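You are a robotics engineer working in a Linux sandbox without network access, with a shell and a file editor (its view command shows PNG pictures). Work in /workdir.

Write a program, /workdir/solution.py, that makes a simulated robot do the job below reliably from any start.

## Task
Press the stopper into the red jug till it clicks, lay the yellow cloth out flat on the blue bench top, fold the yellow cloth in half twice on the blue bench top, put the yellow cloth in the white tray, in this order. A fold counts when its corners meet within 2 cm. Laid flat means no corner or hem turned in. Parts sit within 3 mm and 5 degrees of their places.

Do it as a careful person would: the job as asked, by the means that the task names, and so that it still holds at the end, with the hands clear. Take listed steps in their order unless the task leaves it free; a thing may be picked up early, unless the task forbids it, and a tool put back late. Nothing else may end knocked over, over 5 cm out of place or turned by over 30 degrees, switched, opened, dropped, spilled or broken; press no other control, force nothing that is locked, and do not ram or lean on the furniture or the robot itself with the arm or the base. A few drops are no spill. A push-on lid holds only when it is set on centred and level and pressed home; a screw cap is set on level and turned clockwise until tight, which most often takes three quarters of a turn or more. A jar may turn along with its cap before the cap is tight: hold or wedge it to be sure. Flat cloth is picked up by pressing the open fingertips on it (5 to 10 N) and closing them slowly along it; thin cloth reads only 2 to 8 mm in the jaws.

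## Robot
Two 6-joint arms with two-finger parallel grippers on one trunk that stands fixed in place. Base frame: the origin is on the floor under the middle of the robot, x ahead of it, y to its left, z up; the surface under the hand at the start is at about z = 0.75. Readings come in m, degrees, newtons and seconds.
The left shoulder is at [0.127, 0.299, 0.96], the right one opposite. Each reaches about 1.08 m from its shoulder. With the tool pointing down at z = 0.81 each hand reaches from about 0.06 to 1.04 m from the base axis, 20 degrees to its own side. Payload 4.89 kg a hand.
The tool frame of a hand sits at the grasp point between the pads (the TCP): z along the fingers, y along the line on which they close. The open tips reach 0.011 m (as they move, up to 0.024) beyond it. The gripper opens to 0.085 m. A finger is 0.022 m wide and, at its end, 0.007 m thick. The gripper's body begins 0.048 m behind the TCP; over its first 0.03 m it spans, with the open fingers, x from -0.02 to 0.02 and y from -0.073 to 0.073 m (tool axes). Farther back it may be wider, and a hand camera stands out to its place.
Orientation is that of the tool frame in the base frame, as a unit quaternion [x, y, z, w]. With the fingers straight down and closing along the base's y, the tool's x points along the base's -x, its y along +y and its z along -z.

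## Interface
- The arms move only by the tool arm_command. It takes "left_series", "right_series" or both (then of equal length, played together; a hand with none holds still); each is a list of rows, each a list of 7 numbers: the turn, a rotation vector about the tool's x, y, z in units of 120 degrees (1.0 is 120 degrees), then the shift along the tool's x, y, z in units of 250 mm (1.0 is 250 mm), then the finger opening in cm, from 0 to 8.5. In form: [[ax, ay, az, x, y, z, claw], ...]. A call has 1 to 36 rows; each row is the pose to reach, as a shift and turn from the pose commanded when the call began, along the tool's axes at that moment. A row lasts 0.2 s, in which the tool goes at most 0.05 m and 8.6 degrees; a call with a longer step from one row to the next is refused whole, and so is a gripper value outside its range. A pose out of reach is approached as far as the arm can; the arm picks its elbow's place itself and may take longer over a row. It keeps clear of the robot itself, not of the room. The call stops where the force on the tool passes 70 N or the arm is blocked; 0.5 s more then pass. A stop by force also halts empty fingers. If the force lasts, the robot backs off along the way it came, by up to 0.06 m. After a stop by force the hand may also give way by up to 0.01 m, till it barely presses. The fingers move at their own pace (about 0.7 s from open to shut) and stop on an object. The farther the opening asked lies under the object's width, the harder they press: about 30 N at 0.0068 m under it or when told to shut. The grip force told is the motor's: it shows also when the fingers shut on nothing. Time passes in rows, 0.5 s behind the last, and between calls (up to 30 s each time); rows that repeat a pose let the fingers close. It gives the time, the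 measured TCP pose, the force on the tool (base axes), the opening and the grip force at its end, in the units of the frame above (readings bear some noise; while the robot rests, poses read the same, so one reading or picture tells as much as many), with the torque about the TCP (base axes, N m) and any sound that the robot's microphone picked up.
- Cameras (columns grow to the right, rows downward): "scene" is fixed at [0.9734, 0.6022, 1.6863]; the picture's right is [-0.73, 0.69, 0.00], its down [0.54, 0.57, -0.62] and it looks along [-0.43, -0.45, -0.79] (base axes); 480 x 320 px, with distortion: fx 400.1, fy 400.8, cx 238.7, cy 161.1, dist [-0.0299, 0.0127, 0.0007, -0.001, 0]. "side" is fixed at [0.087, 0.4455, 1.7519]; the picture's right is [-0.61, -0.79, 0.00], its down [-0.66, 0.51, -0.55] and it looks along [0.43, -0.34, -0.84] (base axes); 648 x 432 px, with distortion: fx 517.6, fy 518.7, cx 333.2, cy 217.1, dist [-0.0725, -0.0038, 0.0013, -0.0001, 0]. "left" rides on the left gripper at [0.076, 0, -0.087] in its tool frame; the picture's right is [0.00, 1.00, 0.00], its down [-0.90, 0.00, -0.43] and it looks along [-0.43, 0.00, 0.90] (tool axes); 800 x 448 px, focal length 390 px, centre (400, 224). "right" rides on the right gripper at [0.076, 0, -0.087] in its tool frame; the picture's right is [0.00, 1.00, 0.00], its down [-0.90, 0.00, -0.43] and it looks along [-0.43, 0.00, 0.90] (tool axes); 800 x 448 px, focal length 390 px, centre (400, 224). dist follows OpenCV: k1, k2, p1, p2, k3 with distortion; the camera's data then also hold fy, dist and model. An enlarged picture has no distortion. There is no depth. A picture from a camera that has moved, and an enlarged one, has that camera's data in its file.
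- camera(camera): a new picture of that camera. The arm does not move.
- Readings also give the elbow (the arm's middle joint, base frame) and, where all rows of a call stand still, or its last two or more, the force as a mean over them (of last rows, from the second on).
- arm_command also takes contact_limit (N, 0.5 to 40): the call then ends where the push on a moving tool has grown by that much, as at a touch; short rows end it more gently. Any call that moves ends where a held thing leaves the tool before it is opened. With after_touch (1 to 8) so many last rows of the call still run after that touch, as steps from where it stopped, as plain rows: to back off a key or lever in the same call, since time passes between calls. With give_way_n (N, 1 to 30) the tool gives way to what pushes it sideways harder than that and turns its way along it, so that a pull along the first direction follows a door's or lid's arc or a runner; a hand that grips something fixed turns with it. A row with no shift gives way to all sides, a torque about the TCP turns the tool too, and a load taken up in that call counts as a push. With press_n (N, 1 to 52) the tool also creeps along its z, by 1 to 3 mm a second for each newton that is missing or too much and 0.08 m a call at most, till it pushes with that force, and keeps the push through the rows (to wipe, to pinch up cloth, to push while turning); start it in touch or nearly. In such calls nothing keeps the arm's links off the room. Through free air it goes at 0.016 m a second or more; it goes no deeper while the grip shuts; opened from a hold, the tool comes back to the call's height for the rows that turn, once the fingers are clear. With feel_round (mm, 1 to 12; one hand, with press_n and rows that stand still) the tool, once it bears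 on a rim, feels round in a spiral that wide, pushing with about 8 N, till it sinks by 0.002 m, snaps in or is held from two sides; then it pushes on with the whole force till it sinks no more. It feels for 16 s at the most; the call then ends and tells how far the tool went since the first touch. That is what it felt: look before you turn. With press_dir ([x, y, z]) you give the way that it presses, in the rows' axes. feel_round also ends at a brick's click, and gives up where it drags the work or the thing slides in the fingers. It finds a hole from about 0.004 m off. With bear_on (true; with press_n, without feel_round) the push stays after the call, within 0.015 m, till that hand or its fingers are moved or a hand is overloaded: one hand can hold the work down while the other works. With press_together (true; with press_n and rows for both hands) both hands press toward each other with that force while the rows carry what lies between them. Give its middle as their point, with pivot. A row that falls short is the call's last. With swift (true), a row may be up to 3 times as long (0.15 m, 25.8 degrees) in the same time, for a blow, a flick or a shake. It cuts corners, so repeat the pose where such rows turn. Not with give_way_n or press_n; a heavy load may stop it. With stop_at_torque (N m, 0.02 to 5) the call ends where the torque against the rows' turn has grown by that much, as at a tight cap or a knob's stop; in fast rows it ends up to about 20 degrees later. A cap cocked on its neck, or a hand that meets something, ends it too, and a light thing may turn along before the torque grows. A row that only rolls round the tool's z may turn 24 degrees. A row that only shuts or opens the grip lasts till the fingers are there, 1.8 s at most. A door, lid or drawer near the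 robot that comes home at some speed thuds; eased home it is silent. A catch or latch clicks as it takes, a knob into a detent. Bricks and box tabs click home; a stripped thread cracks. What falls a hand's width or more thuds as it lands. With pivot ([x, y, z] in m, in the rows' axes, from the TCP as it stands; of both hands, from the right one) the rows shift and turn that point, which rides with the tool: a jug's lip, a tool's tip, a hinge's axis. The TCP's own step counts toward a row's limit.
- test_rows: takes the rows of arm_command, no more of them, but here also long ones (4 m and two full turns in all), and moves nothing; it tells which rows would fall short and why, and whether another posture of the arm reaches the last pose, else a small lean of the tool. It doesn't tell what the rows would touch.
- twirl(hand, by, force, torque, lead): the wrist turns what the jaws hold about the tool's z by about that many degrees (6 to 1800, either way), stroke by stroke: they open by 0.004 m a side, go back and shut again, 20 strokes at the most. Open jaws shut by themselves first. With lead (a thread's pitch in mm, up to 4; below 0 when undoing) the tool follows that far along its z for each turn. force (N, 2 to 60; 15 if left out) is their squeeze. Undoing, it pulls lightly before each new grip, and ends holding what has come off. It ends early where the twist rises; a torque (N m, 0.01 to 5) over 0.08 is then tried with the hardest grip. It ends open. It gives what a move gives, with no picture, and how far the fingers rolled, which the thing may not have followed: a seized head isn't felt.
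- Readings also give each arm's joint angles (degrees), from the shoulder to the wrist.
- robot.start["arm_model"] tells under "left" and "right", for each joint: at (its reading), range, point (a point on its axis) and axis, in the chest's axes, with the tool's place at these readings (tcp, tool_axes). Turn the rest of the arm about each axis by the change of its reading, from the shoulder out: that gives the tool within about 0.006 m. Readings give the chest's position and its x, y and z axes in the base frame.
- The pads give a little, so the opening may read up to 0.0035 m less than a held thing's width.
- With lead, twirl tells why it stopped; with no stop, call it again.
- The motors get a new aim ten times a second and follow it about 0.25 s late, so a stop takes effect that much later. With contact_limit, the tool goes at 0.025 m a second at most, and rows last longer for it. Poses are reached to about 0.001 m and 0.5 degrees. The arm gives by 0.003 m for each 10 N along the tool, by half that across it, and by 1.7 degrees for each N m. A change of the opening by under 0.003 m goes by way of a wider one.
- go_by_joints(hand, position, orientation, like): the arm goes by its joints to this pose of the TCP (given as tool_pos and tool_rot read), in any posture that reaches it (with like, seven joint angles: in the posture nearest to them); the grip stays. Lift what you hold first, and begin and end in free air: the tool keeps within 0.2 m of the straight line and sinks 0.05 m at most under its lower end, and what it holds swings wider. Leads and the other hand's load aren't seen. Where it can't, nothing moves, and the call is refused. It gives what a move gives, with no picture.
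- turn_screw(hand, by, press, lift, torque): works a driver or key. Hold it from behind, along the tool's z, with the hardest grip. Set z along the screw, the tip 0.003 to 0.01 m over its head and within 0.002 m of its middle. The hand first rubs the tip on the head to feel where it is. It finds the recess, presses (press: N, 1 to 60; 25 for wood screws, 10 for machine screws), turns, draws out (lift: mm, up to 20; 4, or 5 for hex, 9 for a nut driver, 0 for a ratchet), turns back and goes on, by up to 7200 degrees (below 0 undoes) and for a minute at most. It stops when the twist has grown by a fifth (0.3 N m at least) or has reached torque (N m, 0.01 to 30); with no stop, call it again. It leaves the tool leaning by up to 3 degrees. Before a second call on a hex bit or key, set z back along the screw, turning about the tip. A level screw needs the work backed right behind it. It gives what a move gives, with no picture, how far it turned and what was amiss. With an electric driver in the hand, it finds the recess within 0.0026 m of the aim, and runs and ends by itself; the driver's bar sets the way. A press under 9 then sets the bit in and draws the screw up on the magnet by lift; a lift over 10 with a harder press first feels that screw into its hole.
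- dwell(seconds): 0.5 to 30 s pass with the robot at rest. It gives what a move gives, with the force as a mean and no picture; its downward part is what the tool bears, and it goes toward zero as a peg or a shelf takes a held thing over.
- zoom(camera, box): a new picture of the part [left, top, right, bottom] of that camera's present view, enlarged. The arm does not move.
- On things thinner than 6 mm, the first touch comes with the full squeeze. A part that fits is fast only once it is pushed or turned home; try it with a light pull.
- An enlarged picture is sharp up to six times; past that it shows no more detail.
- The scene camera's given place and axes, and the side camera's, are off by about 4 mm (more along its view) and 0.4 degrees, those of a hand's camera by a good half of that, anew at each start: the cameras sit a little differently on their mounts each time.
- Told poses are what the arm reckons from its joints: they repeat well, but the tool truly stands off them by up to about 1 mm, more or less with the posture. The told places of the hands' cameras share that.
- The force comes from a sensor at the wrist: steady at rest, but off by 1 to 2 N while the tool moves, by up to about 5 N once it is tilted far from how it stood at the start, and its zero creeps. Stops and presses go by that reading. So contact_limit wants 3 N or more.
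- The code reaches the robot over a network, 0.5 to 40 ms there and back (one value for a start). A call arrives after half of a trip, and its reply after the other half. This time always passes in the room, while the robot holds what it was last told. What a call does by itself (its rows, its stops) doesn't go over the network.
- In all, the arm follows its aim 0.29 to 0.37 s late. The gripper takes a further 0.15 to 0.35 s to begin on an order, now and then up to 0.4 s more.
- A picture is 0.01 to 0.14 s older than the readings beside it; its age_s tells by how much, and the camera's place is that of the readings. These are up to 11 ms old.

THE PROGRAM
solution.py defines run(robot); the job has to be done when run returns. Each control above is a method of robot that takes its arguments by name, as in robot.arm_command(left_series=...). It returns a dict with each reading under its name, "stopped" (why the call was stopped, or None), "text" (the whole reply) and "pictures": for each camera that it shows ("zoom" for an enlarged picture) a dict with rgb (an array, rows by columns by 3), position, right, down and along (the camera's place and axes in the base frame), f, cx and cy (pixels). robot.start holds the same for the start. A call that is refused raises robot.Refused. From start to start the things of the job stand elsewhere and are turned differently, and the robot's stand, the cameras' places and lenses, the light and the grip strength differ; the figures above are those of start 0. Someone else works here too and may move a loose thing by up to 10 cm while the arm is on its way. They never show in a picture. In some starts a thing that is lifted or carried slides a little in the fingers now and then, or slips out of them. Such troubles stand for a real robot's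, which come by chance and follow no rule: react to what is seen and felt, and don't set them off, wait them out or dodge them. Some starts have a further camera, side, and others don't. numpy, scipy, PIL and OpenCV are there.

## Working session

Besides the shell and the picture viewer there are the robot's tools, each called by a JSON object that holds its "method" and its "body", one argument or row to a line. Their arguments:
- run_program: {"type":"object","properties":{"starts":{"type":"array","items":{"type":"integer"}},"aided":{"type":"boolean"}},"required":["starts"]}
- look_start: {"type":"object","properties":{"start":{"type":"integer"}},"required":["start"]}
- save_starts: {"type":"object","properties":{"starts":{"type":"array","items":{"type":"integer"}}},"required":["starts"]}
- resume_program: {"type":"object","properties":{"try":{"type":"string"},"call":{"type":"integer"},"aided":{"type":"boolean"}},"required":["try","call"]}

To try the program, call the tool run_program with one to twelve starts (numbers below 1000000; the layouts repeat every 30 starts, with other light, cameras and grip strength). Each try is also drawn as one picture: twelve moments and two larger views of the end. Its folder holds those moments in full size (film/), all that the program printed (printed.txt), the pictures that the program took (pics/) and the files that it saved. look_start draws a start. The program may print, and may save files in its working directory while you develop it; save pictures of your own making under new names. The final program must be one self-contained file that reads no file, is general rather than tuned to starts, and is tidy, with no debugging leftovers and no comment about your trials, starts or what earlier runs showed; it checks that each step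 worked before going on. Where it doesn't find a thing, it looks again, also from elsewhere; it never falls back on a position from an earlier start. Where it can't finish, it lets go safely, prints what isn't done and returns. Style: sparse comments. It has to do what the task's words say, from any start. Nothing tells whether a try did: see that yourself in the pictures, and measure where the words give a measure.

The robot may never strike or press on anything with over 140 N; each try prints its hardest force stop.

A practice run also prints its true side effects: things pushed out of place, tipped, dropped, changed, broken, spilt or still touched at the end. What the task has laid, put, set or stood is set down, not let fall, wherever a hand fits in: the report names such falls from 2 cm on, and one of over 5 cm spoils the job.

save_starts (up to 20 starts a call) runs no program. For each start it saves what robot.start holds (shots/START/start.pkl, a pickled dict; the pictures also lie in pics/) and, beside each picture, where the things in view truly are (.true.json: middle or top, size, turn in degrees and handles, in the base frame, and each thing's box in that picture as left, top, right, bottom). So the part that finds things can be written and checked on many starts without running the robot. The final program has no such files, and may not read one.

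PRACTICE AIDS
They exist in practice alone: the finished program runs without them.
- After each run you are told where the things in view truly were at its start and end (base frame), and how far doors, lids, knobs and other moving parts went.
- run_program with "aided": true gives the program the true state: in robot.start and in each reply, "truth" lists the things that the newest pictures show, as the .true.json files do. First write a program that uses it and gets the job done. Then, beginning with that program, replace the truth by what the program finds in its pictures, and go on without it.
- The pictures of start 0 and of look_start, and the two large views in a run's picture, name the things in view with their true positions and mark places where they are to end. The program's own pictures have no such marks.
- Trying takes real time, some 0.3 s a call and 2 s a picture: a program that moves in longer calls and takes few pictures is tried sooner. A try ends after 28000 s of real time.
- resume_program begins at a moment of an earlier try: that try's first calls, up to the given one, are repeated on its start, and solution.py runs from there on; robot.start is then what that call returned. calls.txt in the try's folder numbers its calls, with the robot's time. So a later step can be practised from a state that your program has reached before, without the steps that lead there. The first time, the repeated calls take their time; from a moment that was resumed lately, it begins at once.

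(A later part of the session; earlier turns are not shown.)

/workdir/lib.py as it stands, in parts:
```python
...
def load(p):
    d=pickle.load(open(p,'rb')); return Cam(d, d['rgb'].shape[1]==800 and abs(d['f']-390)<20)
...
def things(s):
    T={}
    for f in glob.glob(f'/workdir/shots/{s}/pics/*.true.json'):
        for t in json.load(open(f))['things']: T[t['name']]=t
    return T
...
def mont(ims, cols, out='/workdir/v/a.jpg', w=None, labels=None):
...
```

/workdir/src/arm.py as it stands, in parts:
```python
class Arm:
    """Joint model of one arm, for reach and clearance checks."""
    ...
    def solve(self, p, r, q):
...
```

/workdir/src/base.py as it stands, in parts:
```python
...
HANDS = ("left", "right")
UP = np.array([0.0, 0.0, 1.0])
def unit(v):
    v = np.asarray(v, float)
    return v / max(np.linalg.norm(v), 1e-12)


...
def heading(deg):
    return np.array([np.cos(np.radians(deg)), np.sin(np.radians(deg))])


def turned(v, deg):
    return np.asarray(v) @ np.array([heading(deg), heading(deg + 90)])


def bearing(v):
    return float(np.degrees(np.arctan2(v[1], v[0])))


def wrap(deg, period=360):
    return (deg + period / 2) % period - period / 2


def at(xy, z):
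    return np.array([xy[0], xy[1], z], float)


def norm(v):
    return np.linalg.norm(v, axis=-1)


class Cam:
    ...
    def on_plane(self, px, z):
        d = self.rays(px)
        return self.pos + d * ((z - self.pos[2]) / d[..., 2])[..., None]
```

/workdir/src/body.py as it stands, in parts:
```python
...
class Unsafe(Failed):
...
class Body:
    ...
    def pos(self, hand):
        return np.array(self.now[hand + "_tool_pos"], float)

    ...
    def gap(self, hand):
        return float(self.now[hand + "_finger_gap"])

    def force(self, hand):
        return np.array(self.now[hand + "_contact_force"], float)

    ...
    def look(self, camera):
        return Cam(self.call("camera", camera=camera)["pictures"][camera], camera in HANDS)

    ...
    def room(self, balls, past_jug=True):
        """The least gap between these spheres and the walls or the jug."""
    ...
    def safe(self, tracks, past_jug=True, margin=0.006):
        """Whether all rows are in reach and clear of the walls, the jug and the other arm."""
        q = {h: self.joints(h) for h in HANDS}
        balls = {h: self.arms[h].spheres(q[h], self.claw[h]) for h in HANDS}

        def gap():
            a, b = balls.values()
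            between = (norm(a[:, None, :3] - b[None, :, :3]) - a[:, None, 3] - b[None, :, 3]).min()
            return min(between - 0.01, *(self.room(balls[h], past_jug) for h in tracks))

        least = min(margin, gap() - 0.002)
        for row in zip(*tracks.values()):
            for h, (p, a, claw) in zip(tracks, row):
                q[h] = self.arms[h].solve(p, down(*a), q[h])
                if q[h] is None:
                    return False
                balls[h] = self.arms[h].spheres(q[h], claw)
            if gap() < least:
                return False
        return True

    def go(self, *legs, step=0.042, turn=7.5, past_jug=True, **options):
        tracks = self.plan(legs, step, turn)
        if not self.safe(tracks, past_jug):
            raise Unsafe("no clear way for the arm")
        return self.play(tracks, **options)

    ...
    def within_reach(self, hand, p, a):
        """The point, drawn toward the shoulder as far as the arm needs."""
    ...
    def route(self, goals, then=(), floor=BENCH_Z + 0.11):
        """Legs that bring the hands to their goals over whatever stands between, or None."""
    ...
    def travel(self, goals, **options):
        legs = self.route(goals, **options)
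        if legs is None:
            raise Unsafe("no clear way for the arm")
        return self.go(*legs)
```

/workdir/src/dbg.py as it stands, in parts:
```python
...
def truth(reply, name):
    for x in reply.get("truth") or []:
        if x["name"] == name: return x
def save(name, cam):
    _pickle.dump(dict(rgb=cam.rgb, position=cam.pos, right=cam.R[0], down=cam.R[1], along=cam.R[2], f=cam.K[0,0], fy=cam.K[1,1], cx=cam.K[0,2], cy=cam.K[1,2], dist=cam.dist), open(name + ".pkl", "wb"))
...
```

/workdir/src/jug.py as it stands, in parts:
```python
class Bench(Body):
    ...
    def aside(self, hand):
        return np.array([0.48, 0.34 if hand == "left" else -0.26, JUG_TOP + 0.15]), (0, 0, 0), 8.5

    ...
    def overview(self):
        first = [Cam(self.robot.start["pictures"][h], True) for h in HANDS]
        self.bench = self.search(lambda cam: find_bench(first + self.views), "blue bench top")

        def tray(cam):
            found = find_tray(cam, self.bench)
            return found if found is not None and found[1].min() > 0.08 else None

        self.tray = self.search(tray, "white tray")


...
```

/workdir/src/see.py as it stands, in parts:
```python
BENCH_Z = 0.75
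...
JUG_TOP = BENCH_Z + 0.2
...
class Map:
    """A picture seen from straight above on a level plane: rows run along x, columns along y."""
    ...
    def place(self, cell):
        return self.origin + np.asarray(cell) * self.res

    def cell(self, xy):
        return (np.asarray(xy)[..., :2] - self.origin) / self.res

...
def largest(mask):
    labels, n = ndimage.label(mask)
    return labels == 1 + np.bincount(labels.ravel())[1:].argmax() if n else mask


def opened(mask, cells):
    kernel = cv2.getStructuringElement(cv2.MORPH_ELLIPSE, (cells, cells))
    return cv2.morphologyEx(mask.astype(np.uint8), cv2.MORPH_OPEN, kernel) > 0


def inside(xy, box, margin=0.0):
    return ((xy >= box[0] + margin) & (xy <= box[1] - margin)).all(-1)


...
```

View /workdir/v/a.jpg

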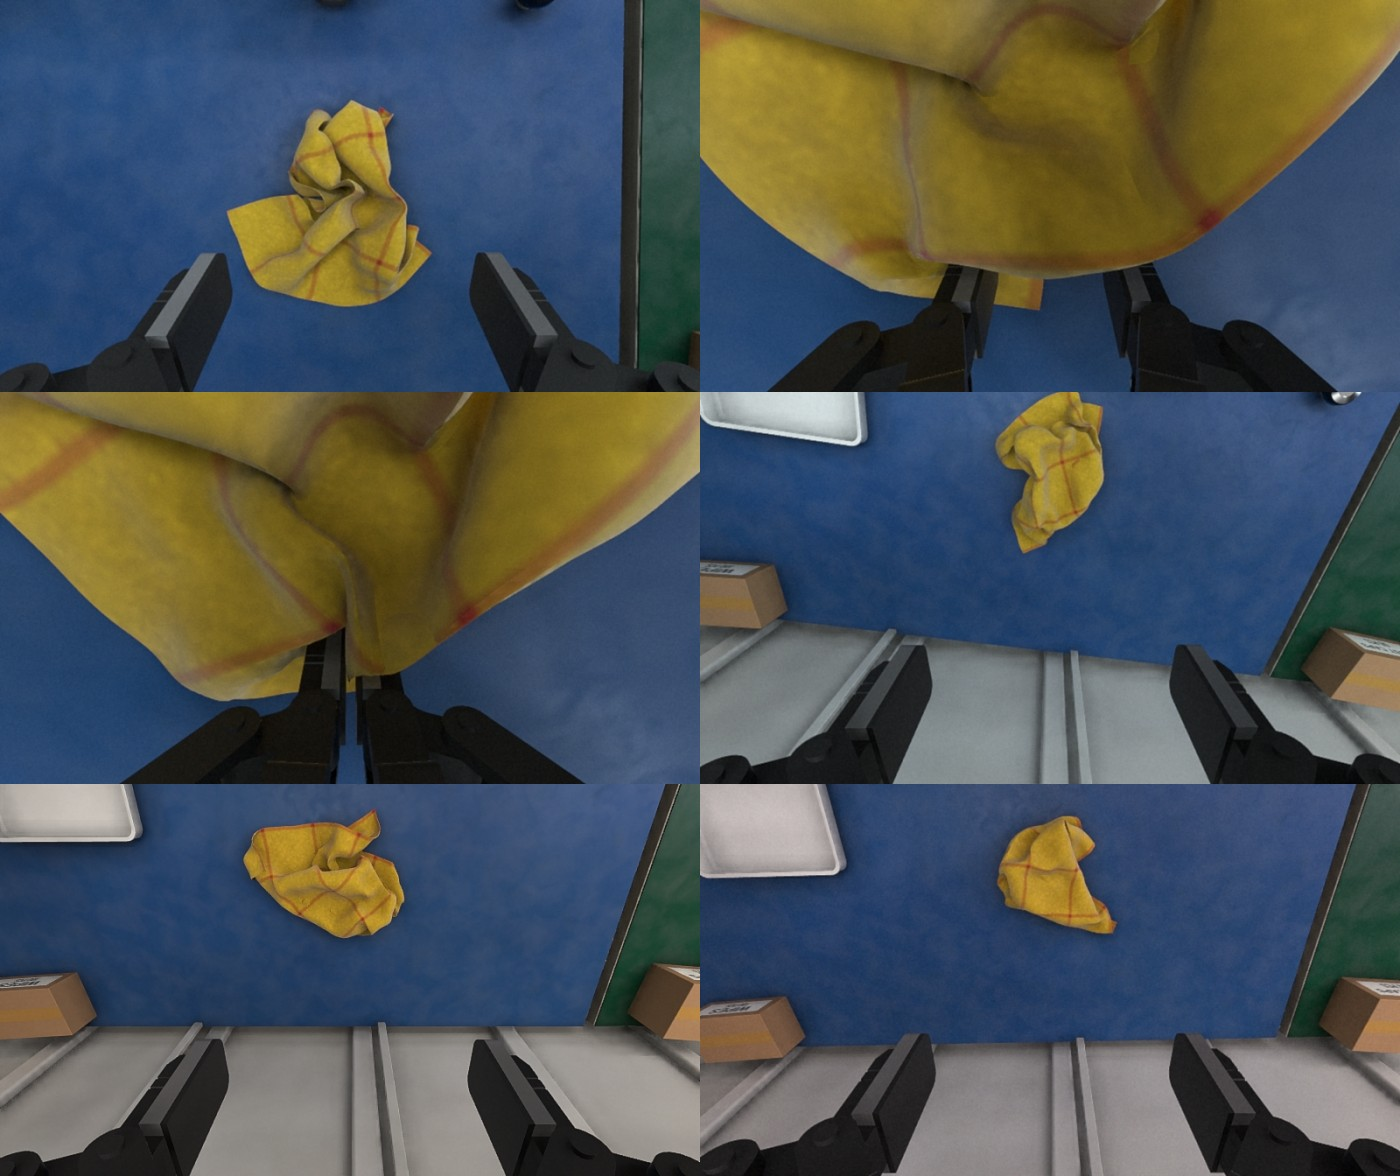

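```bash
cd /workdir && cat > src/shape.py <<'EOF'


SIDE = 0.31


class Outline:
    """The cloth's outline on the bench, counter-clockwise in steps of 2 mm."""

    STEP = 0.002

    def __init__(self, cam, middle, half, bench, res=0.001, z=BENCH_Z + 0.002):
        m = self.map = Map(cam, middle, half, res, z)
        field = m.seen & inside(m.xy, bench, -0.03)
        core = largest(opened((m.yellow > 0.3) & field, int(0.005 / res) | 1))
        near = cv2.distanceTransform((~core).astype(np.uint8), cv2.DIST_L2, 3) * res < 0.014
        warm = (m.rgb[..., 0] - m.rgb[..., 2]) / (m.light + 8) > 0.17
        jug = opened((m.red > 0.45) & (m.yellow < 0.1), int(0.013 / res) | 1)
        warm &= ~ndimage.binary_dilation(jug, iterations=int(0.003 / res)) & inside(m.xy, bench, 0.004)
        self.mask = ndimage.binary_fill_holes(largest(opened(core | (warm & near & field), 3)))
        self.area = self.mask.sum() * res ** 2
        self.found = self.area > 0.0015
        if not self.found:
            return
        rim = max(cv2.findContours(self.mask.astype(np.uint8), cv2.RETR_EXTERNAL, cv2.CHAIN_APPROX_NONE)[0], key=len)[:, 0, ::-1]
        if cv2.contourArea(np.ascontiguousarray(rim), True) < 0:
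            rim = rim[::-1]
        line = ndimage.gaussian_filter1d(m.place(rim), 1.5, axis=0, mode="wrap")
        run = np.r_[0, np.cumsum(norm(np.diff(line, axis=0)))]
        marks = np.arange(0, run[-1], self.STEP)
        self.points = np.stack([np.interp(marks, run, line[:, k]) for k in (0, 1)], 1)
        hidden = cv2.distanceTransform(np.pad(m.seen, 1).astype(np.uint8), cv2.DIST_L2, 3)[1:-1, 1:-1] * res
        self.cut = ndimage.map_coordinates(hidden, m.cell(self.points).T, order=0) < 0.004
        self.whole = not self.cut.any()
        self.middle = m.xy[self.mask].mean(0)

    def arms(self, length):
        k = int(round(length / self.STEP))
        return np.roll(self.points, -k, 0) - self.points, np.roll(self.points, k, 0) - self.points

    def angle(self, length):
        a, b = self.arms(length)
        return np.degrees(np.arctan2(a[:, 0] * b[:, 1] - a[:, 1] * b[:, 0], (a * b).sum(1))) % 360

    def inward(self, i, length=0.024):
        a, _ = self.arms(length)
        return turned(unit(a[i]), self.angle(length)[i] / 2)

    def covers(self, xy):
        return ndimage.map_coordinates(self.mask.astype(np.uint8), self.map.cell(np.atleast_2d(xy)).T, order=0) > 0

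    def stretch(self, i, first, last):
        return self.points[np.arange(i + first, i + last, 1 if last > first else -1) % len(self.points)]

    def tips(self):
        """Indices of the convex corners."""
        sharp = (self.angle(0.012) + self.angle(0.024)) / 2
        peak = (sharp == ndimage.minimum_filter1d(sharp, 17, mode="wrap")) & (sharp < 150)
        return np.flatnonzero(peak & (ndimage.maximum_filter1d(self.cut, 9, mode="wrap") == 0))

    def hems(self, i, length=0.04):
        """Lines fitted to both sides of a tip: where they meet, their directions and how rough they are."""
        lines = []
        for sign in (1, -1):
            p = self.stretch(i, 3 * sign, int(length / self.STEP) * sign)
            _, s, axes = np.linalg.svd(p - p.mean(0), full_matrices=False)
            lines.append((p.mean(0), axes[0] * np.sign(axes[0] @ (p[-1] - p[0])), s[1] / np.sqrt(len(p))))
        (p, a, ra), (q, b, rb) = lines
        t = np.linalg.lstsq(np.c_[a, -b], q - p, rcond=0.05)[0]
        return p + t[0] * a, a, b, max(ra, rb)

    def cornerness(self, i):
        """How much a tip looks like one of the cloth's own corners, 0 to 1."""
        meet, a, b, rough = self.hems(i, 0.026)
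        spread = bearing(b) - bearing(a)
        off = spread % 360 - 88
        blunt = norm(self.stretch(i, -4, 5) - meet).min()
        return float(np.exp(-(off / (16 if off > 0 else 30)) ** 2 - (max(blunt - 0.002, 0) / 0.002) ** 2 - (rough / 0.0012) ** 2))

    def quad(self):
        """The four corners of the rectangle that the outline comes nearest to, each side fitted by itself."""
        box = cv2.boxPoints(cv2.minAreaRect(self.points.astype(np.float32))).astype(float)
        if cv2.contourArea(box.astype(np.float32), True) < 0:
            box = box[::-1]
        ends = [norm(self.points - c).argmin() for c in box]
        lines = []
        for i, j in zip(ends, np.roll(ends, -1)):
            n = max((j - i) % len(self.points), 8)
            p = self.stretch(i, n // 8, n - n // 8)
            vx, vy, x, y = cv2.fitLine(p.astype(np.float32), cv2.DIST_L1, 0, 1e-4, 1e-3).ravel()
            lines.append((np.array([x, y]), np.array([vx, vy])))
        corners = []
        for (p, a), (q, b) in zip(lines[-1:] + lines, lines):
            corners.append(p + a * np.linalg.lstsq(np.c_[a, -b], q - p, rcond=0.05)[0][0])
        return np.array(corners, float)
EOF
cat > src/cloth.py <<'EOF'


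TOUCH_Z = BENCH_Z + 0.024
JAWS = 3.0


class ClothWork(JugWork):
    def choose_site(self):
        front = self.bench[0, 0]
        self.lay_from = max(front + 0.04, 0.42)
        self.lay_to = min(self.lay_from + 0.39, 0.895)
        self.site = np.array([self.lay_to - SIDE / 2, max(self.tray[0][1] + self.tray[1].max() + 0.2, -0.08)])

    def view(self, middle, hand="left", half=0.3):
        other = HANDS[hand == "left"]
        side = 1 if hand == "left" else -1
        p = self.within_reach(hand, at(middle + [-0.13, 0.04 * side], 1.2), 0)
        away = np.array([min(middle[0] - 0.15, 0.55), np.clip(p[1] - 0.36 * side, -0.42, 0.6), 1.05])
        self.travel({hand: (p, (0, 0, 0), 8.5), other: (away, (0, 0, 0), 8.5)})
        cam = self.look(hand)
        shape = Outline(cam, middle, half, self.bench)
        self.log("view", shape.area / SIDE ** 2, shape.whole, shape.middle)
        save(f"view{self.ncall:03d}", cam)
        return shape

    def best_yaw(self, hand, xy, axis, turn=0.0):
        """Of the yaws that close the fingers along this axis, the one that suits the wrist now and after the turn."""
        pan = bearing(xy - self.arms[hand].point[0, :2])
        best = -35 if hand == "left" else 35
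        options = wrap(bearing(axis) - 90, 180) + np.array([-180, 0, 180])
        return min(options, key=lambda y: max(abs(y - pan - best), abs(y + turn - pan - best)))

    def pinch(self, grips, jaws=JAWS, press=7, steps=3):
        """grips: {hand: (xy, yaw)}."""
        self.travel({h: (at(xy, TOUCH_Z + 0.07), yaw, jaws) for h, (xy, yaw) in grips.items()})
        for h in grips: self.look(h)
        self.go({h: (at(xy, TOUCH_Z + 0.03),) for h, (xy, _) in grips.items()}, {"step": 0.012, **{h: (at(xy, TOUCH_Z + 0.007),) for h, (xy, _) in grips.items()}})
        self.go({"rows": 4, **{h: () for h in grips}}, {"rows": steps, "ease": True, **{h: (None, None, 0.0) for h in grips}}, press_n=press)
        self.log("pinched", [self.gap(h) for h in grips])
        self.go({"step": 0.015, **{h: (self.pos(h) + 0.03 * UP,) for h in grips}})
        for h in grips: self.look(h)

    def release(self, hands, jaws=4.0):
        self.go({h: (None, None, jaws) for h in hands})
        self.go({"step": 0.02, **{h: (self.pos(h) + 0.04 * UP,) for h in hands}})

    def trail(self, shape):
        """Lifts the cloth by one tip and draws it out along the bench."""
        hand = "left"
        for i in sorted(shape.tips(), key=shape.cornerness, reverse=True):
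            inward = shape.inward(i)
            xy = shape.points[i] + 0.012 * inward
            yaw = self.best_yaw(hand, xy, inward)
            if self.route({hand: (at(xy, TOUCH_Z + 0.07), yaw, JAWS)}, [{hand: (at(xy, TOUCH_Z),)}]):
                break
        self.log("trail from", xy, shape.cornerness(i))
        self.pinch({hand: (xy, yaw)})
        end = np.array([self.site[0] - 0.05, self.site[1] - 0.15])
        start = self.within_reach(hand, at(end + [0, 0.47], 1.2), 0)
        self.go({hand: (self.within_reach(hand, at(xy, 1.1), yaw),)}, {hand: (start, 0)},
                {hand: (at(end, TOUCH_Z + 0.004),), "step": 0.03})
        self.release([hand])

    def pick_pair(self, shape):
        tips = shape.tips()
        rated = [(i, shape.cornerness(i)) for i in tips]
        rated += [(i, -0.1) for i in np.flatnonzero(shape.angle(0.03) < 178)[::12] if not shape.cut[i]]
        pairs = []
        for n, (i, ci) in enumerate(rated):
            for j, cj in rated[:n]:
                d = norm(shape.points[i] - shape.points[j])
                if 0.17 < d < 0.39:
                    pairs.append((ci + cj + ci * cj - 5 * max(SIDE - 0.01 - d, 0) - 30 * max(d - SIDE - 0.015, 0), i, j))
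        return sorted(pairs, reverse=True)

    def spread(self, shape):
        for score, i, j in self.pick_pair(shape)[:30]:
            if shape.points[i, 1] < shape.points[j, 1]:
                i, j = j, i
            along = unit(shape.points[i] - shape.points[j])
            turn = wrap(90 - bearing(along))
            grips, final = {}, {}
            for h, k, sign in (("left", i, -1), ("right", j, 1)):
                meet, a, b, _ = shape.hems(k)
                hem, other = (a, b) if a @ along * sign > b @ along * sign else (b, a)
                if shape.cornerness(k) > 0.3 and hem @ along * sign > 0.9:
                    inward = turned(hem, 90 * np.sign(turned(hem, 90) @ other))
                    xy = shape.points[k] + 0.012 * hem + 0.009 * inward
                else:
                    inward = shape.inward(k)
                    xy = shape.points[k] + 0.012 * inward
                twist = wrap(bearing(along) + 90 - bearing(inward), 180)
                yaw = self.best_yaw(h, xy, inward, turn + twist)
                grips[h], final[h] = (xy, yaw), yaw + turn + twist
            width = norm(grips["left"][0] - grips["right"][0])
            mid = (grips["left"][0] + grips["right"][0]) / 2
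            top = TOUCH_Z + 0.33
            legs = []
            for t in (0.25, 0.5, 0.75, 1):
                c = mid + (np.array([self.lay_from + 0.02, self.site[1]]) - mid) * t * t
                half = turned(along, turn * t) * max(width - 0.01, 0.2) / 2
                z = TOUCH_Z + 0.03 + (top - TOUCH_Z - 0.03) * min(1, 1.5 * t)
                legs.append({h: (at(c + s * half, z), grips[h][1] + (final[h] - grips[h][1]) * t) for h, s in (("left", 1), ("right", -1))})
            hover = {h: (at(xy, TOUCH_Z + 0.07), yaw, JAWS) for h, (xy, yaw) in grips.items()}
            if self.route(hover, [{h: (at(xy, TOUCH_Z),) for h, (xy, _) in grips.items()}] + legs):
                break
        else:
            return False
        self.log("spread", score, shape.points[i], shape.points[j], shape.cornerness(i), shape.cornerness(j), grips, final)
        self.pinch(grips)
        self.go(*legs)
        self.look("scene")
        wide = {h: (at((self.pos(h)[0], self.site[1] + s * 0.23), top),) for h, s in (("left", 1), ("right", -1))}
        self.go(wide, step=0.005, contact_limit=3)
        width = norm(self.pos("left") - self.pos("right"))
        self.log("taut", width, self.force("left"), self.force("right"))
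        self.look("scene"); self.look("left")
        half = width / 2 - 0.006

        def both(x, z):
            return {h: (at((x, self.site[1] + s * half), z),) for h, s in (("left", 1), ("right", -1))}

        self.go(both(self.lay_from, top), both(self.lay_to - 0.04, TOUCH_Z + 0.025), dict(both(self.lay_to - 0.015, TOUCH_Z + 0.003), step=0.015), step=0.03)
        self.look("scene")
        self.release(HANDS)
        return True

    def is_flat(self, shape):
        q = shape.quad()
        sides = norm(q - np.roll(q, 1, 0))
        gaps = np.array([norm(shape.points - c).min() for c in q])
        self.log("flat?", sides, gaps, shape.area / SIDE ** 2)
        return sides.min() > SIDE - 0.015 and gaps.max() < 0.008 and shape.area > 0.93 * SIDE ** 2
EOF
cat > src/e2.py <<'EOF'

def run(robot):
    b = ClothWork(robot)
    b.overview()
    j = truth(robot.start, "small red jug") or truth(b.now, "small red jug")
    b.jug = np.array(j["centre"][:2]) + 0.0113 * heading(j["yaw"]); b.handle = j["yaw"] + 180
    b.choose_site()
    b.log(b.bench, b.tray, b.site)
    heap = max((Outline(c, b.bench.mean(0), (0.4, 0.65), b.bench, 0.002) for c in b.views), key=lambda s: s.area)
    b.trail(b.view(heap.middle))
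    for n in range(4):
        shape = b.view(b.site)
        if b.is_flat(shape): break
        if not b.spread(shape): b.trail(shape)
    else:
        b.is_flat(b.view(b.site))
EOF
cat > mk.sh <<'EOF'
cd /workdir; cat src/base.py src/see.py src/shape.py src/arm.py src/body.py src/jug.py src/cloth.py "$@" > solution.py; python3 -m py_compile solution.py; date
EOF
sed -i 's#^exec(open(./workdir/src/see.py.).read())#exec(open("/workdir/src/see.py").read()); exec(open("/workdir/src/shape.py").read())#' lib.py; head -4 lib.py
sh mk.sh src/dbg.py src/e2.py
cat > t2.py <<'EOF'
from lib import *
import time
def draw(sh, truth=None):
    im=np.ascontiguousarray(sh.map.rgb.clip(0,255).astype(np.uint8))
    c=lambda p: tuple(int(round(v)) for v in sh.map.cell(p)[::-1])
    for p in sh.points: cv2.circle(im,c(p),0,(255,255,255))
    for i in sh.tips():
        k=sh.cornerness(i); cv2.circle(im,c(sh.points[i]),5,(0,int(255*k),255-int(255*k)),1); cv2.putText(im,f"{k:.1f}",c(sh.points[i]-0.02*sh.inward(i)),0,0.4,(255,255,255))
    for p in truth or []: cv2.drawMarker(im,c(np.array(p[:2])),(255,0,255),cv2.MARKER_CROSS,8)
    return im
if __name__=='__main__':
    ims=[]
    for s in (0,1,9,11):
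        cam=load(f'runs/005_start{s}/a.pkl'); T=things(s); b=np.array(T['blue bench top']['top'][:2]); bench=np.array([b-[.345,.605],b+[.345,.605]])
        t=time.time(); sh=Outline(cam,T['yellow cloth']['centre'],0.2,bench); print(time.time()-t, sh.area, sh.whole)
        ims.append(draw(sh,T['yellow cloth']['own_corners']))
    mont(ims,2,w=550)
EOF
python3 t2.py
```

```text
import pickle, cv2, numpy as np, glob, json, os, sys
exec(open('/workdir/src/base.py').read()); exec(open('/workdir/src/arm.py').read())
exec(open("/workdir/src/see.py").read()); exec(open("/workdir/src/shape.py").read())
def load(p):
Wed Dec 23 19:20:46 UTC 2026
0.07313132286071777 0.036342 False
0.05624556541442871 0.027489999999999997 True
0.03577756881713867 0.030475 True
0.03366351127624512 0.027496 True
```

View /workdir/v/a.jpg

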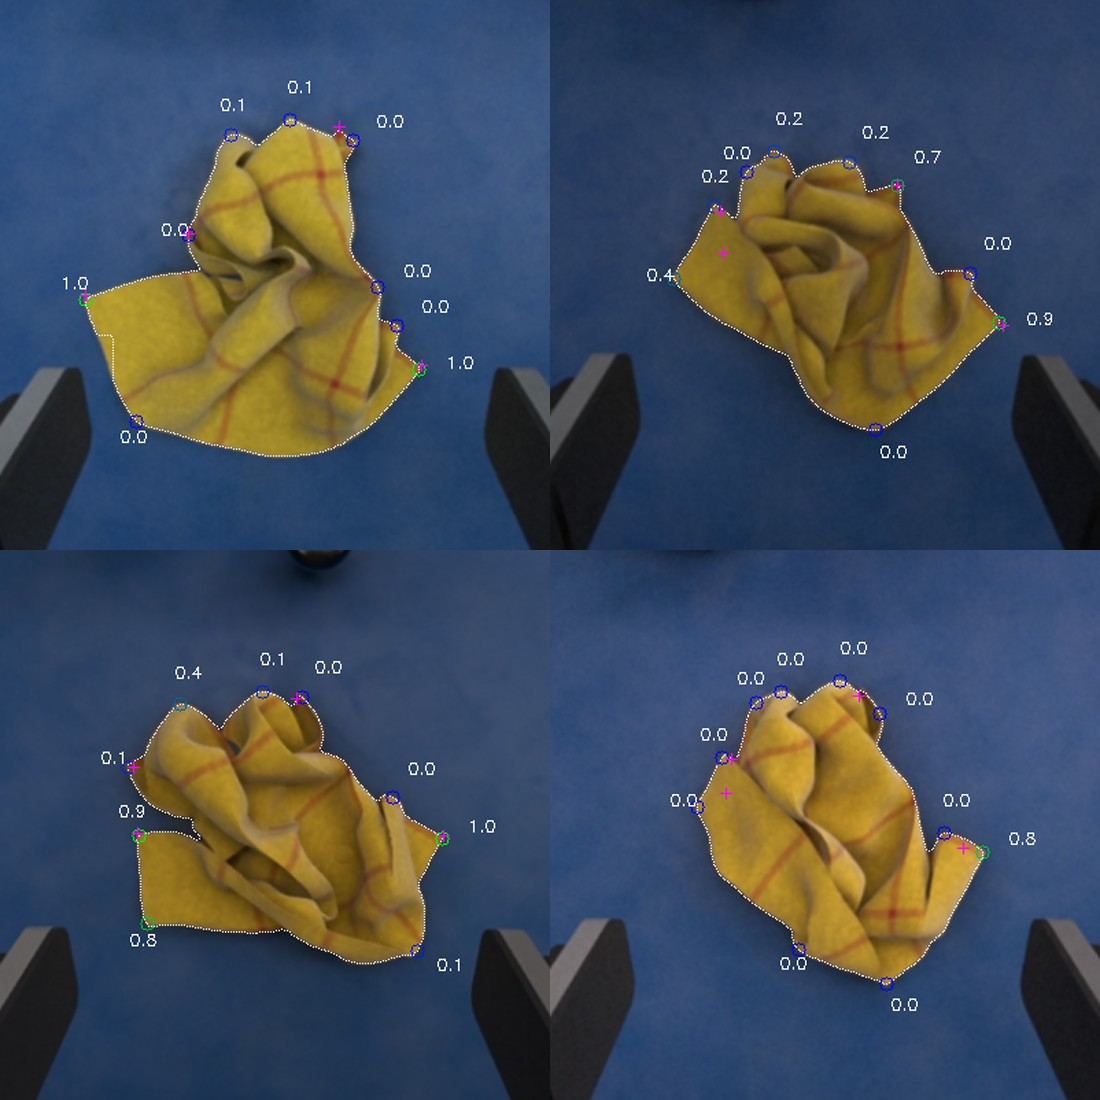

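{"method": "run_program", "body": {
  "starts": [22,29,14,20],
  "aided": true
}}

```text
start 22: the program crashed; ended at 18 s after 11 calls; force stops 0; side effects: none; picture: runs/008_start22/film.png
truly, at the start (base frame, m): small red jug middle [0.431, 0.36, 0.842], turned 59.0 degrees; small black stopper middle [0.537, 0.191, 0.77], turned -97.0 degrees; yellow cloth middle [0.748, 0.214, 0.767], its own corners [[0.657, 0.236, 0.771], [0.72, 0.13, 0.751], [0.815, 0.075, 0.751], [0.759, 0.301, 0.751]], 36% lying open; blue bench top top [0.725, -0.02, 0.75], turned -90.0 degrees; tray top [0.595, -0.34, 0.754], turned -90.0 degrees; white tray middle [0.595, -0.34, 0.766], turned -90.0 degrees
truly, at the end (base frame, m): small red jug middle [0.431, 0.36, 0.842], turned 59.0 degrees; small black stopper middle [0.537, 0.191, 0.77], turned -97.0 degrees; yellow cloth middle [0.749, 0.211, 0.767], its own corners [[0.657, 0.236, 0.771], [0.72, 0.13, 0.751], [0.822, 0.086, 0.751], [0.762, 0.299, 0.751]], 36% lying open; blue bench top top [0.725, -0.02, 0.75], turned -90.0 degrees; tray top [0.595, -0.34, 0.754], turned -90.0 degrees; white tray middle [0.595, -0.34, 0.766], turned -90.0 degrees
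Traceback (most recent call last):
  File "solution.py", line 869, in run
    b.trail(b.view(heap.middle))
    ~~~~~~~^^^^^^^^^^^^^^^^^^^^^
  File "solution.py", line 757, in trail
    self.go({hand: (self.within_reach(hand, at(xy, 1.1), yaw),)}, {hand: (start, 0)},
    ~~~~~~~^^^^^^^^^^^^^^^^^^^^^^^^^^^^^^^^^^^^^^^^^^^^^^^^^^^^^^^^^^^^^^^^^^^^^^^^^^
  File "solution.py", line 497, in go
    raise Unsafe("no clear way for the arm")
<run_path>.Unsafe: no clear way for the arm

start 29: the program crashed; ended at 14 s after 11 calls; force stops 0; side effects: none; picture: runs/008_start29/film.png
truly, at the start (base frame, m): small red jug middle [0.47, 0.369, 0.842], turned -87.0 degrees; small black stopper middle [0.454, 0.496, 0.77], turned -59.0 degrees; yellow cloth middle [0.699, 0.243, 0.77], its own corners [[0.594, 0.238, 0.768], [0.691, 0.151, 0.751], [0.661, 0.18, 0.789], [0.686, 0.344, 0.751]], 24% lying open; blue bench top top [0.725, 0.03, 0.75], turned -90.0 degrees; tray top [0.595, -0.29, 0.754], turned -90.0 degrees; white tray middle [0.595, -0.29, 0.766], turned -90.0 degrees
truly, at the end (base frame, m): small red jug middle [0.47, 0.369, 0.842], turned -87.0 degrees; small black stopper middle [0.454, 0.496, 0.77], turned -59.0 degrees; yellow cloth middle [0.703, 0.247, 0.768], its own corners [[0.593, 0.237, 0.767], [0.69, 0.151, 0.751], [0.668, 0.195, 0.802], [0.692, 0.342, 0.751]], 25% lying open; blue bench top top [0.725, 0.03, 0.75], turned -90.0 degrees; tray top [0.595, -0.29, 0.754], turned -90.0 degrees; white tray middle [0.595, -0.29, 0.766], turned -90.0 degrees
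Traceback (most recent call last):
  File "solution.py", line 869, in run
    b.trail(b.view(heap.middle))
    ~~~~~~~^^^^^^^^^^^^^^^^^^^^^
  File "solution.py", line 757, in trail
    self.go({hand: (self.within_reach(hand, at(xy, 1.1), yaw),)}, {hand: (start, 0)},
    ~~~~~~~^^^^^^^^^^^^^^^^^^^^^^^^^^^^^^^^^^^^^^^^^^^^^^^^^^^^^^^^^^^^^^^^^^^^^^^^^^
  File "solution.py", line 497, in go
    raise Unsafe("no clear way for the arm")
<run_path>.Unsafe: no clear way for the arm

start 14: the program crashed; ended at 18 s after 11 calls; force stops 0; side effects: none; picture: runs/008_start14/film.png
truly, at the start (base frame, m): small red jug middle [0.529, 0.334, 0.842], turned -60.0 degrees; small black stopper middle [0.473, 0.081, 0.77], turned -5.0 degrees; yellow cloth middle [0.715, 0.179, 0.768], its own corners [[0.632, 0.231, 0.751], [0.693, 0.112, 0.751], [0.722, 0.057, 0.767], [0.75, 0.269, 0.751]], 27% lying open; blue bench top top [0.775, -0.07, 0.75], turned -90.0 degrees; tray top [0.645, -0.39, 0.754], turned -90.0 degrees; white tray middle [0.645, -0.39, 0.766], turned -90.0 degrees
truly, at the end (base frame, m): small red jug middle [0.529, 0.334, 0.842], turned -60.0 degrees; small black stopper middle [0.473, 0.081, 0.77], turned -5.0 degrees; yellow cloth middle [0.715, 0.177, 0.768], its own corners [[0.632, 0.231, 0.751], [0.693, 0.112, 0.751], [0.729, 0.052, 0.753], [0.751, 0.269, 0.751]], 28% lying open; blue bench top top [0.775, -0.07, 0.75], turned -90.0 degrees; tray top [0.645, -0.39, 0.754], turned -90.0 degrees; white tray middle [0.645, -0.39, 0.766], turned -90.0 degrees
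Traceback (most recent call last):
  File "solution.py", line 869, in run
    b.trail(b.view(heap.middle))
    ~~~~~~~^^^^^^^^^^^^^^^^^^^^^
  File "solution.py", line 757, in trail
    self.go({hand: (self.within_reach(hand, at(xy, 1.1), yaw),)}, {hand: (start, 0)},
    ~~~~~~~^^^^^^^^^^^^^^^^^^^^^^^^^^^^^^^^^^^^^^^^^^^^^^^^^^^^^^^^^^^^^^^^^^^^^^^^^^
  File "solution.py", line 497, in go
    raise Unsafe("no clear way for the arm")
<run_path>.Unsafe: no clear way for the arm

start 20: the program crashed; ended at 14 s after 11 calls; force stops 0; side effects: pc cloth is still touched; picture: runs/008_start20/film.png
truly, at the start (base frame, m): small red jug middle [0.624, 0.325, 0.842], turned -104.0 degrees; small black stopper middle [0.569, 0.443, 0.77], turned 169.0 degrees; yellow cloth middle [0.847, 0.359, 0.769], its own corners [[0.748, 0.396, 0.759], [0.822, 0.29, 0.751], [0.834, 0.232, 0.752], [0.895, 0.393, 0.751]], 30% lying open; blue bench top top [0.825, 0.03, 0.75], turned -90.0 degrees; tray top [0.695, -0.29, 0.754], turned -90.0 degrees; white tray middle [0.695, -0.29, 0.766], turned -90.0 degrees
truly, at the end (base frame, m): small red jug middle [0.624, 0.325, 0.842], turned -104.0 degrees; small black stopper middle [0.569, 0.443, 0.77], turned 169.0 degrees; yellow cloth middle [0.846, 0.356, 0.768], its own corners [[0.748, 0.396, 0.759], [0.822, 0.29, 0.751], [0.84, 0.245, 0.777], [0.895, 0.392, 0.751]], 31% lying open; blue bench top top [0.825, 0.03, 0.75], turned -90.0 degrees; tray top [0.695, -0.29, 0.754], turned -90.0 degrees
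Traceback (most recent call last):
  File "solution.py", line 869, in run
    b.trail(b.view(heap.middle))
    ~~~~~~~^^^^^^^^^^^^^^^^^^^^^
  File "solution.py", line 757, in trail
    self.go({hand: (self.within_reach(hand, at(xy, 1.1), yaw),)}, {hand: (start, 0)},
    ~~~~~~~^^^^^^^^^^^^^^^^^^^^^^^^^^^^^^^^^^^^^^^^^^^^^^^^^^^^^^^^^^^^^^^^^^^^^^^^^^
  File "solution.py", line 497, in go
    raise Unsafe("no clear way for the arm")
<run_path>.Unsafe: no clear way for the arm
```

```bash
cd /workdir && cat > fake.py <<'EOF'
# kinematic stand-in for the robot with a flat renderer: checks motion code offline
import lib
from lib import *
class Fake:
    class Refused(Exception): pass
    def __init__(s, n):
        s.start=start(n); s.st={k:v for k,v in s.start.items() if k not in('pictures','arm_model')}; s.arms={h:Arm(s.start,h) for h in HANDS}; s.q={h:s.arms[h].at.copy() for h in HANDS}
        s.T=things(n); s.st['stopped']=None; s.st['text']=''
        b=np.array(s.T['blue bench top']['top'][:2]); s.bench=np.array([b-[.345,.605],b+[.345,.605]]); s.tray=b+[-.13,-.32]
        s.cloth=np.array(s.T['yellow cloth']['corners'])[:,:2]
    def camera(s, camera):
        h=camera if camera in HANDS else 'left'
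        R=Rotation.from_quat(s.st[h+'_tool_rot']); p=np.array(s.st[h+'_tool_pos'])
        pic=dict(position=p+R.apply([.076,0,-.087]),right=R.apply([0,1,0]),down=R.apply(unit([-.9,0,-.43])),along=R.apply(unit([-.43,0,.9])),f=390,cx=400,cy=224,rgb=np.full((448,800,3),60,np.uint8))
        cam=Cam(pic); px=np.dstack(np.meshgrid(np.arange(800),np.arange(448))).astype(float)
        xy=cam.on_plane(px,0.75)[...,:2]; im=pic['rgb']
        im[inside(xy,s.bench)]=(35,65,130)
        im[inside(cam.on_plane(px,0.782)[...,:2],np.array([s.tray-.115,s.tray+.115]))]=200
        m=np.zeros((2000,2000),np.uint8); cv2.fillPoly(m,[np.int32((s.cloth+[0,1])[:,::-1]*1000)],1)
        c=np.clip(((xy+[0,1])*1000).astype(int),0,1999); im[m[c[...,0],c[...,1]]>0]=(170,140,15)
        return dict(s.st,pictures={camera:pic})
    def arm_command(s, **a):
        for h in HANDS:
            rows=a.get(h+'_series')
            if not rows: continue
            assert len(rows)<=36
            p0=np.array(s.st[h+'_tool_pos']); r0=Rotation.from_quat(s.st[h+'_tool_rot']); pp,rr=p0,r0
            if a.get('contact_limit'): rows=rows[:max(1,len(rows)//2)]
            for row in rows:
                p=p0+r0.apply(np.array(row[3:6])*0.25); r=r0*Rotation.from_rotvec(np.array(row[:3])*120,degrees=True)
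                k=3 if a.get('swift') else 1
                assert norm(p-pp)<=0.05*k and np.degrees((rr.inv()*r).magnitude())<=8.6*k,(norm(p-pp),np.degrees((rr.inv()*r).magnitude()))
                pp,rr=p,r; q=s.arms[h].solve(p,r,s.q[h]); assert q is not None; s.q[h]=q
            s.st[h+'_tool_pos']=p.tolist(); s.st[h+'_tool_rot']=r.as_quat().tolist(); s.st[h+'_finger_gap']=max(row[6]/100,0.002)
            j=np.zeros(7); j[s.arms[h].keep]=np.degrees(s.q[h]); s.st[h+'_joint angles']=j.tolist()
        s.st['time']+=0.2*len(a.get('left_series') or a.get('right_series'))+0.5
        return dict(s.st,pictures={})
def program():
    G={}
    for f in 'base see shape arm body jug cloth'.split(): exec(compile(open(f'/workdir/src/{f}.py').read(),f+'.py','exec'),G)
    G['save']=lambda *a:None; G['Body'].log=lambda *a:None; G['Body'].ncall=0
    return G
EOF
python3 - <<'EOF'
import re
s=open('/workdir/src/jug.py').read()
s=s.replace('''        return np.array([0.48, 0.34 if hand == "left" else -0.26, JUG_TOP + 0.15]), (0, 0, 0), 8.5''','''        y = 0.5 if hand == "left" else max(self.bench[0, 1] + 0.15, -0.48)
        return np.array([0.46, y, JUG_TOP + 0.11]), (0, 0, 0), 8.5''')
open('/workdir/src/jug.py','w').write(s)
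s=open('/workdir/src/cloth.py').read()
s=s.replace('''        away = np.array([min(middle[0] - 0.15, 0.55), np.clip(p[1] - 0.36 * side, -0.42, 0.6), 1.05])
        self.travel({hand: (p, (0, 0, 0), 8.5), other: (away, (0, 0, 0), 8.5)})''','''        self.travel({hand: (p, (0, 0, 0), 8.5), other: self.aside(other)})''')
open('/workdir/src/cloth.py','w').write(s)
s=open('/workdir/src/body.py').read()
s=s.replace('''                if q[h] is None:
                    return False''','''                if q[h] is None:
                    self.why = ("reach", h, p, a)
                    return False''').replace('''            if gap() < least:
                return False''','''            if gap() < least:
                self.why = ("gap", gap(), [self.room(balls[h], past_jug) for h in tracks], row)
                return False''').replace('Unsafe("no clear way for the arm")','Unsafe("no clear way for the arm", self.why)')
open('/workdir/src/body.py','w').write(s)
EOF
cat > t3.py <<'EOF'
from fake import *
import traceback
G=program(); rng=np.random.default_rng(0)
for n in (22,29,14,20,4,24,0,1,12,16,27):
    r=Fake(n); b=G['ClothWork'](r)
    try:
        b.overview(); j=r.T['small red jug']; b.jug=np.array(j["centre"][:2]) + 0.0113 * heading(j["yaw"]); b.handle = j["yaw"] + 180
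        b.choose_site()
        b.trail(b.view(r.cloth.mean(0)))
        out=[]
        for k in range(3):
            r.cloth=b.site+turned(np.array([[-1,-1],[1,-1],[1,1],[-1,1]])*0.155*[0.8,1],rng.uniform(-90,90))
            out.append(b.spread(b.view(b.site)))
        print(n,out,r.st['time'])
    except Exception as e: print(n,repr(e),[f.name+str(f.lineno) for f in traceback.extract_tb(e.__traceback__)][1:])
EOF
time python3 t3.py
```

```text
22 [True, True, True] 97.10000000000001
29 [True, True, True] 102.99999999999999
14 [True, True, True] 98.80000000000001
20 [True, True, True] 99.5
4 [True, True, True] 100.7
24 [True, True, True] 98.99999999999999
0 [True, True, True] 100.30000000000001
1 [True, True, True] 100.4
12 [True, True, True] 100.00000000000001
16 [True, True, True] 99.7
27 [True, True, True] 99.1
real	1m25.250s
user	2m11.329s
sys	0m3.071s
```

```bash
cd /workdir && cat >> src/dbg.py <<'EOF'
def guarded(f):
    def run(robot):
        import traceback
        try: f(robot)
        except Exception:
            open("log.txt", "a").write(traceback.format_exc()); print("EXC")
    return run
EOF
sed -i 's/^def run(robot):/@guarded\ndef run(robot):/' src/e2.py; sh mk.sh src/dbg.py src/e2.py
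```

```text
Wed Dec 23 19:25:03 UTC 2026
```

{"method": "run_program", "body": {
  "starts": [22,29,14,20],
  "aided": true
}}

```text
start 22: the program ran to its end; ended at 169 s after 93 calls; force stops 0; side effects: none; picture: runs/009_start22/film.png
truly, at the start (base frame, m): small red jug middle [0.431, 0.36, 0.842], turned 59.0 degrees; small black stopper middle [0.537, 0.191, 0.77], turned -97.0 degrees; yellow cloth middle [0.748, 0.214, 0.767], its own corners [[0.657, 0.236, 0.771], [0.72, 0.13, 0.751], [0.815, 0.075, 0.751], [0.759, 0.301, 0.751]], 36% lying open; blue bench top top [0.725, -0.02, 0.75], turned -90.0 degrees; tray top [0.595, -0.34, 0.754], turned -90.0 degrees; white tray middle [0.595, -0.34, 0.766], turned -90.0 degrees
truly, at the end (base frame, m): small red jug middle [0.431, 0.36, 0.842], turned 59.0 degrees; small black stopper middle [0.537, 0.191, 0.771], turned -97.0 degrees; yellow cloth middle [0.598, -0.205, 0.767], its own corners [[0.529, -0.242, 0.787], [0.525, -0.107, 0.751], [0.53, -0.229, 0.759], [0.793, -0.244, 0.764]], 45% lying open; blue bench top top [0.725, -0.02, 0.75], turned -90.0 degrees; tray top [0.595, -0.34, 0.754], turned -90.0 degrees; white tray middle [0.595, -0.34, 0.766], turned -90.0 degrees

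start 29: the program ran to its end; ended at 177 s after 93 calls; force stops 0; side effects: none; picture: runs/009_start29/film.png
truly, at the start (base frame, m): small red jug middle [0.47, 0.369, 0.842], turned -87.0 degrees; small black stopper middle [0.454, 0.496, 0.77], turned -59.0 degrees; yellow cloth middle [0.699, 0.243, 0.77], its own corners [[0.594, 0.238, 0.768], [0.691, 0.151, 0.751], [0.661, 0.18, 0.789], [0.686, 0.344, 0.751]], 24% lying open; blue bench top top [0.725, 0.03, 0.75], turned -90.0 degrees; tray top [0.595, -0.29, 0.754], turned -90.0 degrees; white tray middle [0.595, -0.29, 0.766], turned -90.0 degrees
truly, at the end (base frame, m): small red jug middle [0.47, 0.369, 0.842], turned -87.0 degrees; small black stopper middle [0.454, 0.496, 0.77], turned -59.0 degrees; yellow cloth middle [0.733, -0.017, 0.756], its own corners [[0.681, -0.1, 0.751], [0.8, 0.169, 0.751], [0.55, 0.055, 0.758], [0.708, -0.163, 0.751]], 55% lying open; blue bench top top [0.725, 0.03, 0.75], turned -90.0 degrees; tray top [0.595, -0.29, 0.754], turned -90.0 degrees; white tray middle [0.595, -0.29, 0.766], turned -90.0 degrees

start 14: the program ran to its end; ended at 181 s after 92 calls; force stops 0; side effects: none; picture: runs/009_start14/film.png
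truly, at the start (base frame, m): small red jug middle [0.529, 0.334, 0.842], turned -60.0 degrees; small black stopper middle [0.473, 0.081, 0.77], turned -5.0 degrees; yellow cloth middle [0.715, 0.179, 0.768], its own corners [[0.632, 0.231, 0.751], [0.693, 0.112, 0.751], [0.722, 0.057, 0.767], [0.75, 0.269, 0.751]], 27% lying open; blue bench top top [0.775, -0.07, 0.75], turned -90.0 degrees; tray top [0.645, -0.39, 0.754], turned -90.0 degrees; white tray middle [0.645, -0.39, 0.766], turned -90.0 degrees
truly, at the end (base frame, m): small red jug middle [0.529, 0.334, 0.842], turned -60.0 degrees; small black stopper middle [0.473, 0.081, 0.771], turned -5.0 degrees; yellow cloth middle [0.771, -0.078, 0.753], its own corners [[0.827, 0.124, 0.751], [0.595, 0.018, 0.751], [0.705, -0.271, 0.782], [0.745, -0.143, 0.751]], 67% lying open; blue bench top top [0.775, -0.07, 0.75], turned -90.0 degrees; tray top [0.645, -0.39, 0.754], turned -90.0 degrees; white tray middle [0.645, -0.39, 0.766], turned -90.0 degrees

start 20: the program ran to its end; ended at 183 s after 93 calls; force stops 0; side effects: none; picture: runs/009_start20/film.png
truly, at the start (base frame, m): small red jug middle [0.624, 0.325, 0.842], turned -104.0 degrees; small black stopper middle [0.569, 0.443, 0.77], turned 169.0 degrees; yellow cloth middle [0.847, 0.359, 0.769], its own corners [[0.748, 0.396, 0.759], [0.822, 0.29, 0.751], [0.834, 0.232, 0.752], [0.895, 0.393, 0.751]], 30% lying open; blue bench top top [0.825, 0.03, 0.75], turned -90.0 degrees; tray top [0.695, -0.29, 0.754], turned -90.0 degrees; white tray middle [0.695, -0.29, 0.766], turned -90.0 degrees
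truly, at the end (base frame, m): small red jug middle [0.624, 0.325, 0.842], turned -104.0 degrees; small black stopper middle [0.569, 0.443, 0.77], turned 169.0 degrees; yellow cloth middle [0.825, 0.02, 0.755], its own corners [[0.649, 0.025, 0.751], [0.836, 0.2, 0.76], [0.726, 0.037, 0.759], [0.89, -0.182, 0.761]], 52% lying open; blue bench top top [0.825, 0.03, 0.75], turned -90.0 degrees; tray top [0.696, -0.31, 0.754], turned -90.0 degrees; white tray middle [0.696, -0.31, 0.766], turned -90.0 degrees
```

```bash
cd /workdir && cat > rv.py <<'EOF'
# montage of the views of runs: python3 rv.py 009 [cols] [w]
from t2 import *
def truths(d):
    T={}
    if os.path.exists(d+'/truth.jsonl'):
        for l in open(d+'/truth.jsonl'):
            j=json.loads(l)
            for t in j['truth']:
                if t['name']=='yellow cloth': T[j['call']]=t
    return T
def benchof(d):
    s=int(d.split('start')[1])%30; b=np.array(things(s)['blue bench top']['top'][:2]); return np.array([b-[.345,.605],b+[.345,.605]])
if __name__=='__main__':
    ims=[];L=[]
    for d in sorted(glob.glob(f'runs/{sys.argv[1]}*')):
        T=truths(d); bench=benchof(d)
        for f in sorted(glob.glob(d+'/view*.pkl')):
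            n=int(f[-7:-4]); cam=load(f); t=T.get(n)
            sh=Outline(cam,bench.mean(0),(0.4,0.65),bench,0.004)
            if not sh.found: continue
            sh=Outline(cam,sh.middle,0.25,bench)
            ims.append(draw(sh,t and t['own_corners'])); L.append(f"{d.split('start')[1]} c{n} {t and t['lies_open']}")
    mont(ims,int(sys.argv[2]),w=int(sys.argv[3]),labels=L)
EOF
python3 rv.py 009 6 300; grep -v "^   " runs/009_start22/log.txt | cut -c1-260
```

```text
[1.9 3s c3] [[ 0.375 -0.635]
 [ 1.085  0.59 ]] (array([ 0.597, -0.345]), array([0.118, 0.12 ]), 0.0, np.False_) [ 0.655 -0.025]
[5.3 7s c5] view 0.4137148803329864 True [0.7796 0.2101]
[5.3 7s c5] trail from [0.8146 0.087 ] 0.8032673272829253
[17.1 28s c9] pinched [0.0024]
[33.2 67s c17] view 0.498990634755463 True [0.6138 0.0378]
[33.2 67s c17] flat? [0.1595 0.4257 0.1392 0.3902] [0.0365 0.0228 0.0168 0.0653] 0.498990634755463
[33.2 68s c17] spread 0.6131853991294889 [0.6032 0.2541] [ 0.6881 -0.0647] 0.955773965519971 2.8294749385223037e-14 {'left': (array([0.6041, 0.2392]), np.float64(-49.520225737379604)), 'right': (array([ 0.6762, -0.0656]), np.float64(94.39294879096087))} {'left
[47.8 103s c22] pinched [0.0, 0.0024]
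[55.9 135s c28] taut 0.459701229060789 [-0.3 -0.8  0. ] [0.4 0.3 0.4]
[67.3 167s c36] view 0.4442455775234131 False [ 0.6411 -0.1895]
[67.3 167s c36] flat? [0.1519 0.3271 0.1265 0.3033] [0.0384 0.0056 0.0296 0.0024] 0.4442455775234131
[67.3 167s c36] spread 0.6468526585906501 [ 0.5718 -0.0462] [ 0.7659 -0.2947] 0.8298362873229446 2.4650034135417107e-13 {'left': (array([ 0.575 , -0.0609]), np.float64(-40.85903106876512)), 'right': (array([ 0.7572, -0.2864]), np.float64(46.265938050234865))} 
[84.0 212s c41] pinched [0.0024, 0.0027]
[90.5 237s c47] taut 0.3044029730472421 [-0.3 -0.8 -0.1] [0.2 0.2 0.7]
[101.9 262s c55] view 0.7542351716961497 False [ 0.702  -0.0161]
[101.9 262s c55] flat? [0.3261 0.2052 0.3405 0.2268] [0.0056 0.0159 0.0004 0.0073] 0.7542351716961497
[101.9 264s c55] spread 2.1788842851278245 [0.5986 0.1566] [ 0.6033 -0.1786] 0.9649292292383344 0.7744429022509791 {'left': (array([0.6066, 0.1439]), np.float64(-94.52530356304004)), 'right': (array([ 0.6112, -0.1659]), np.float64(95.17916368191761))} {'left':
[116.1 287s c60] pinched [0.0, 0.0]
[124.1 300s c66] taut 0.4601020104281224 [-0.4  0.   0.3] [ 1.4  1.  -0.1]
[135.5 312s c74] view 0.7598959417273672 False [ 0.6994 -0.0166]
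[135.5 312s c74] flat? [0.2227 0.3277 0.21   0.3444] [0.0034 0.0065 0.0162 0.0008] 0.7598959417273672
[135.5 313s c74] spread 2.0189232223992 [0.593  0.1552] [ 0.5978 -0.1773] 0.824498639152653 0.7779195603590044 {'left': (array([0.6027, 0.1438]), np.float64(-86.45662650647166)), 'right': (array([ 0.6053, -0.1643]), np.float64(96.81169660289383))} {'left': np.
[149.5 335s c79] pinched [0.0004, 0.002]
[157.7 358s c85] taut 0.45930136076436795 [ 0.  -0.1  0.2] [-0.3 -0.1 -0.5]
[169.1 383s c93] view 0.5480332986472424 False [ 0.6113 -0.2238]
[169.1 383s c93] flat? [0.2589 0.324  0.122  0.3189] [0.0807 0.0037 0.0271 0.0012] 0.5480332986472424
```

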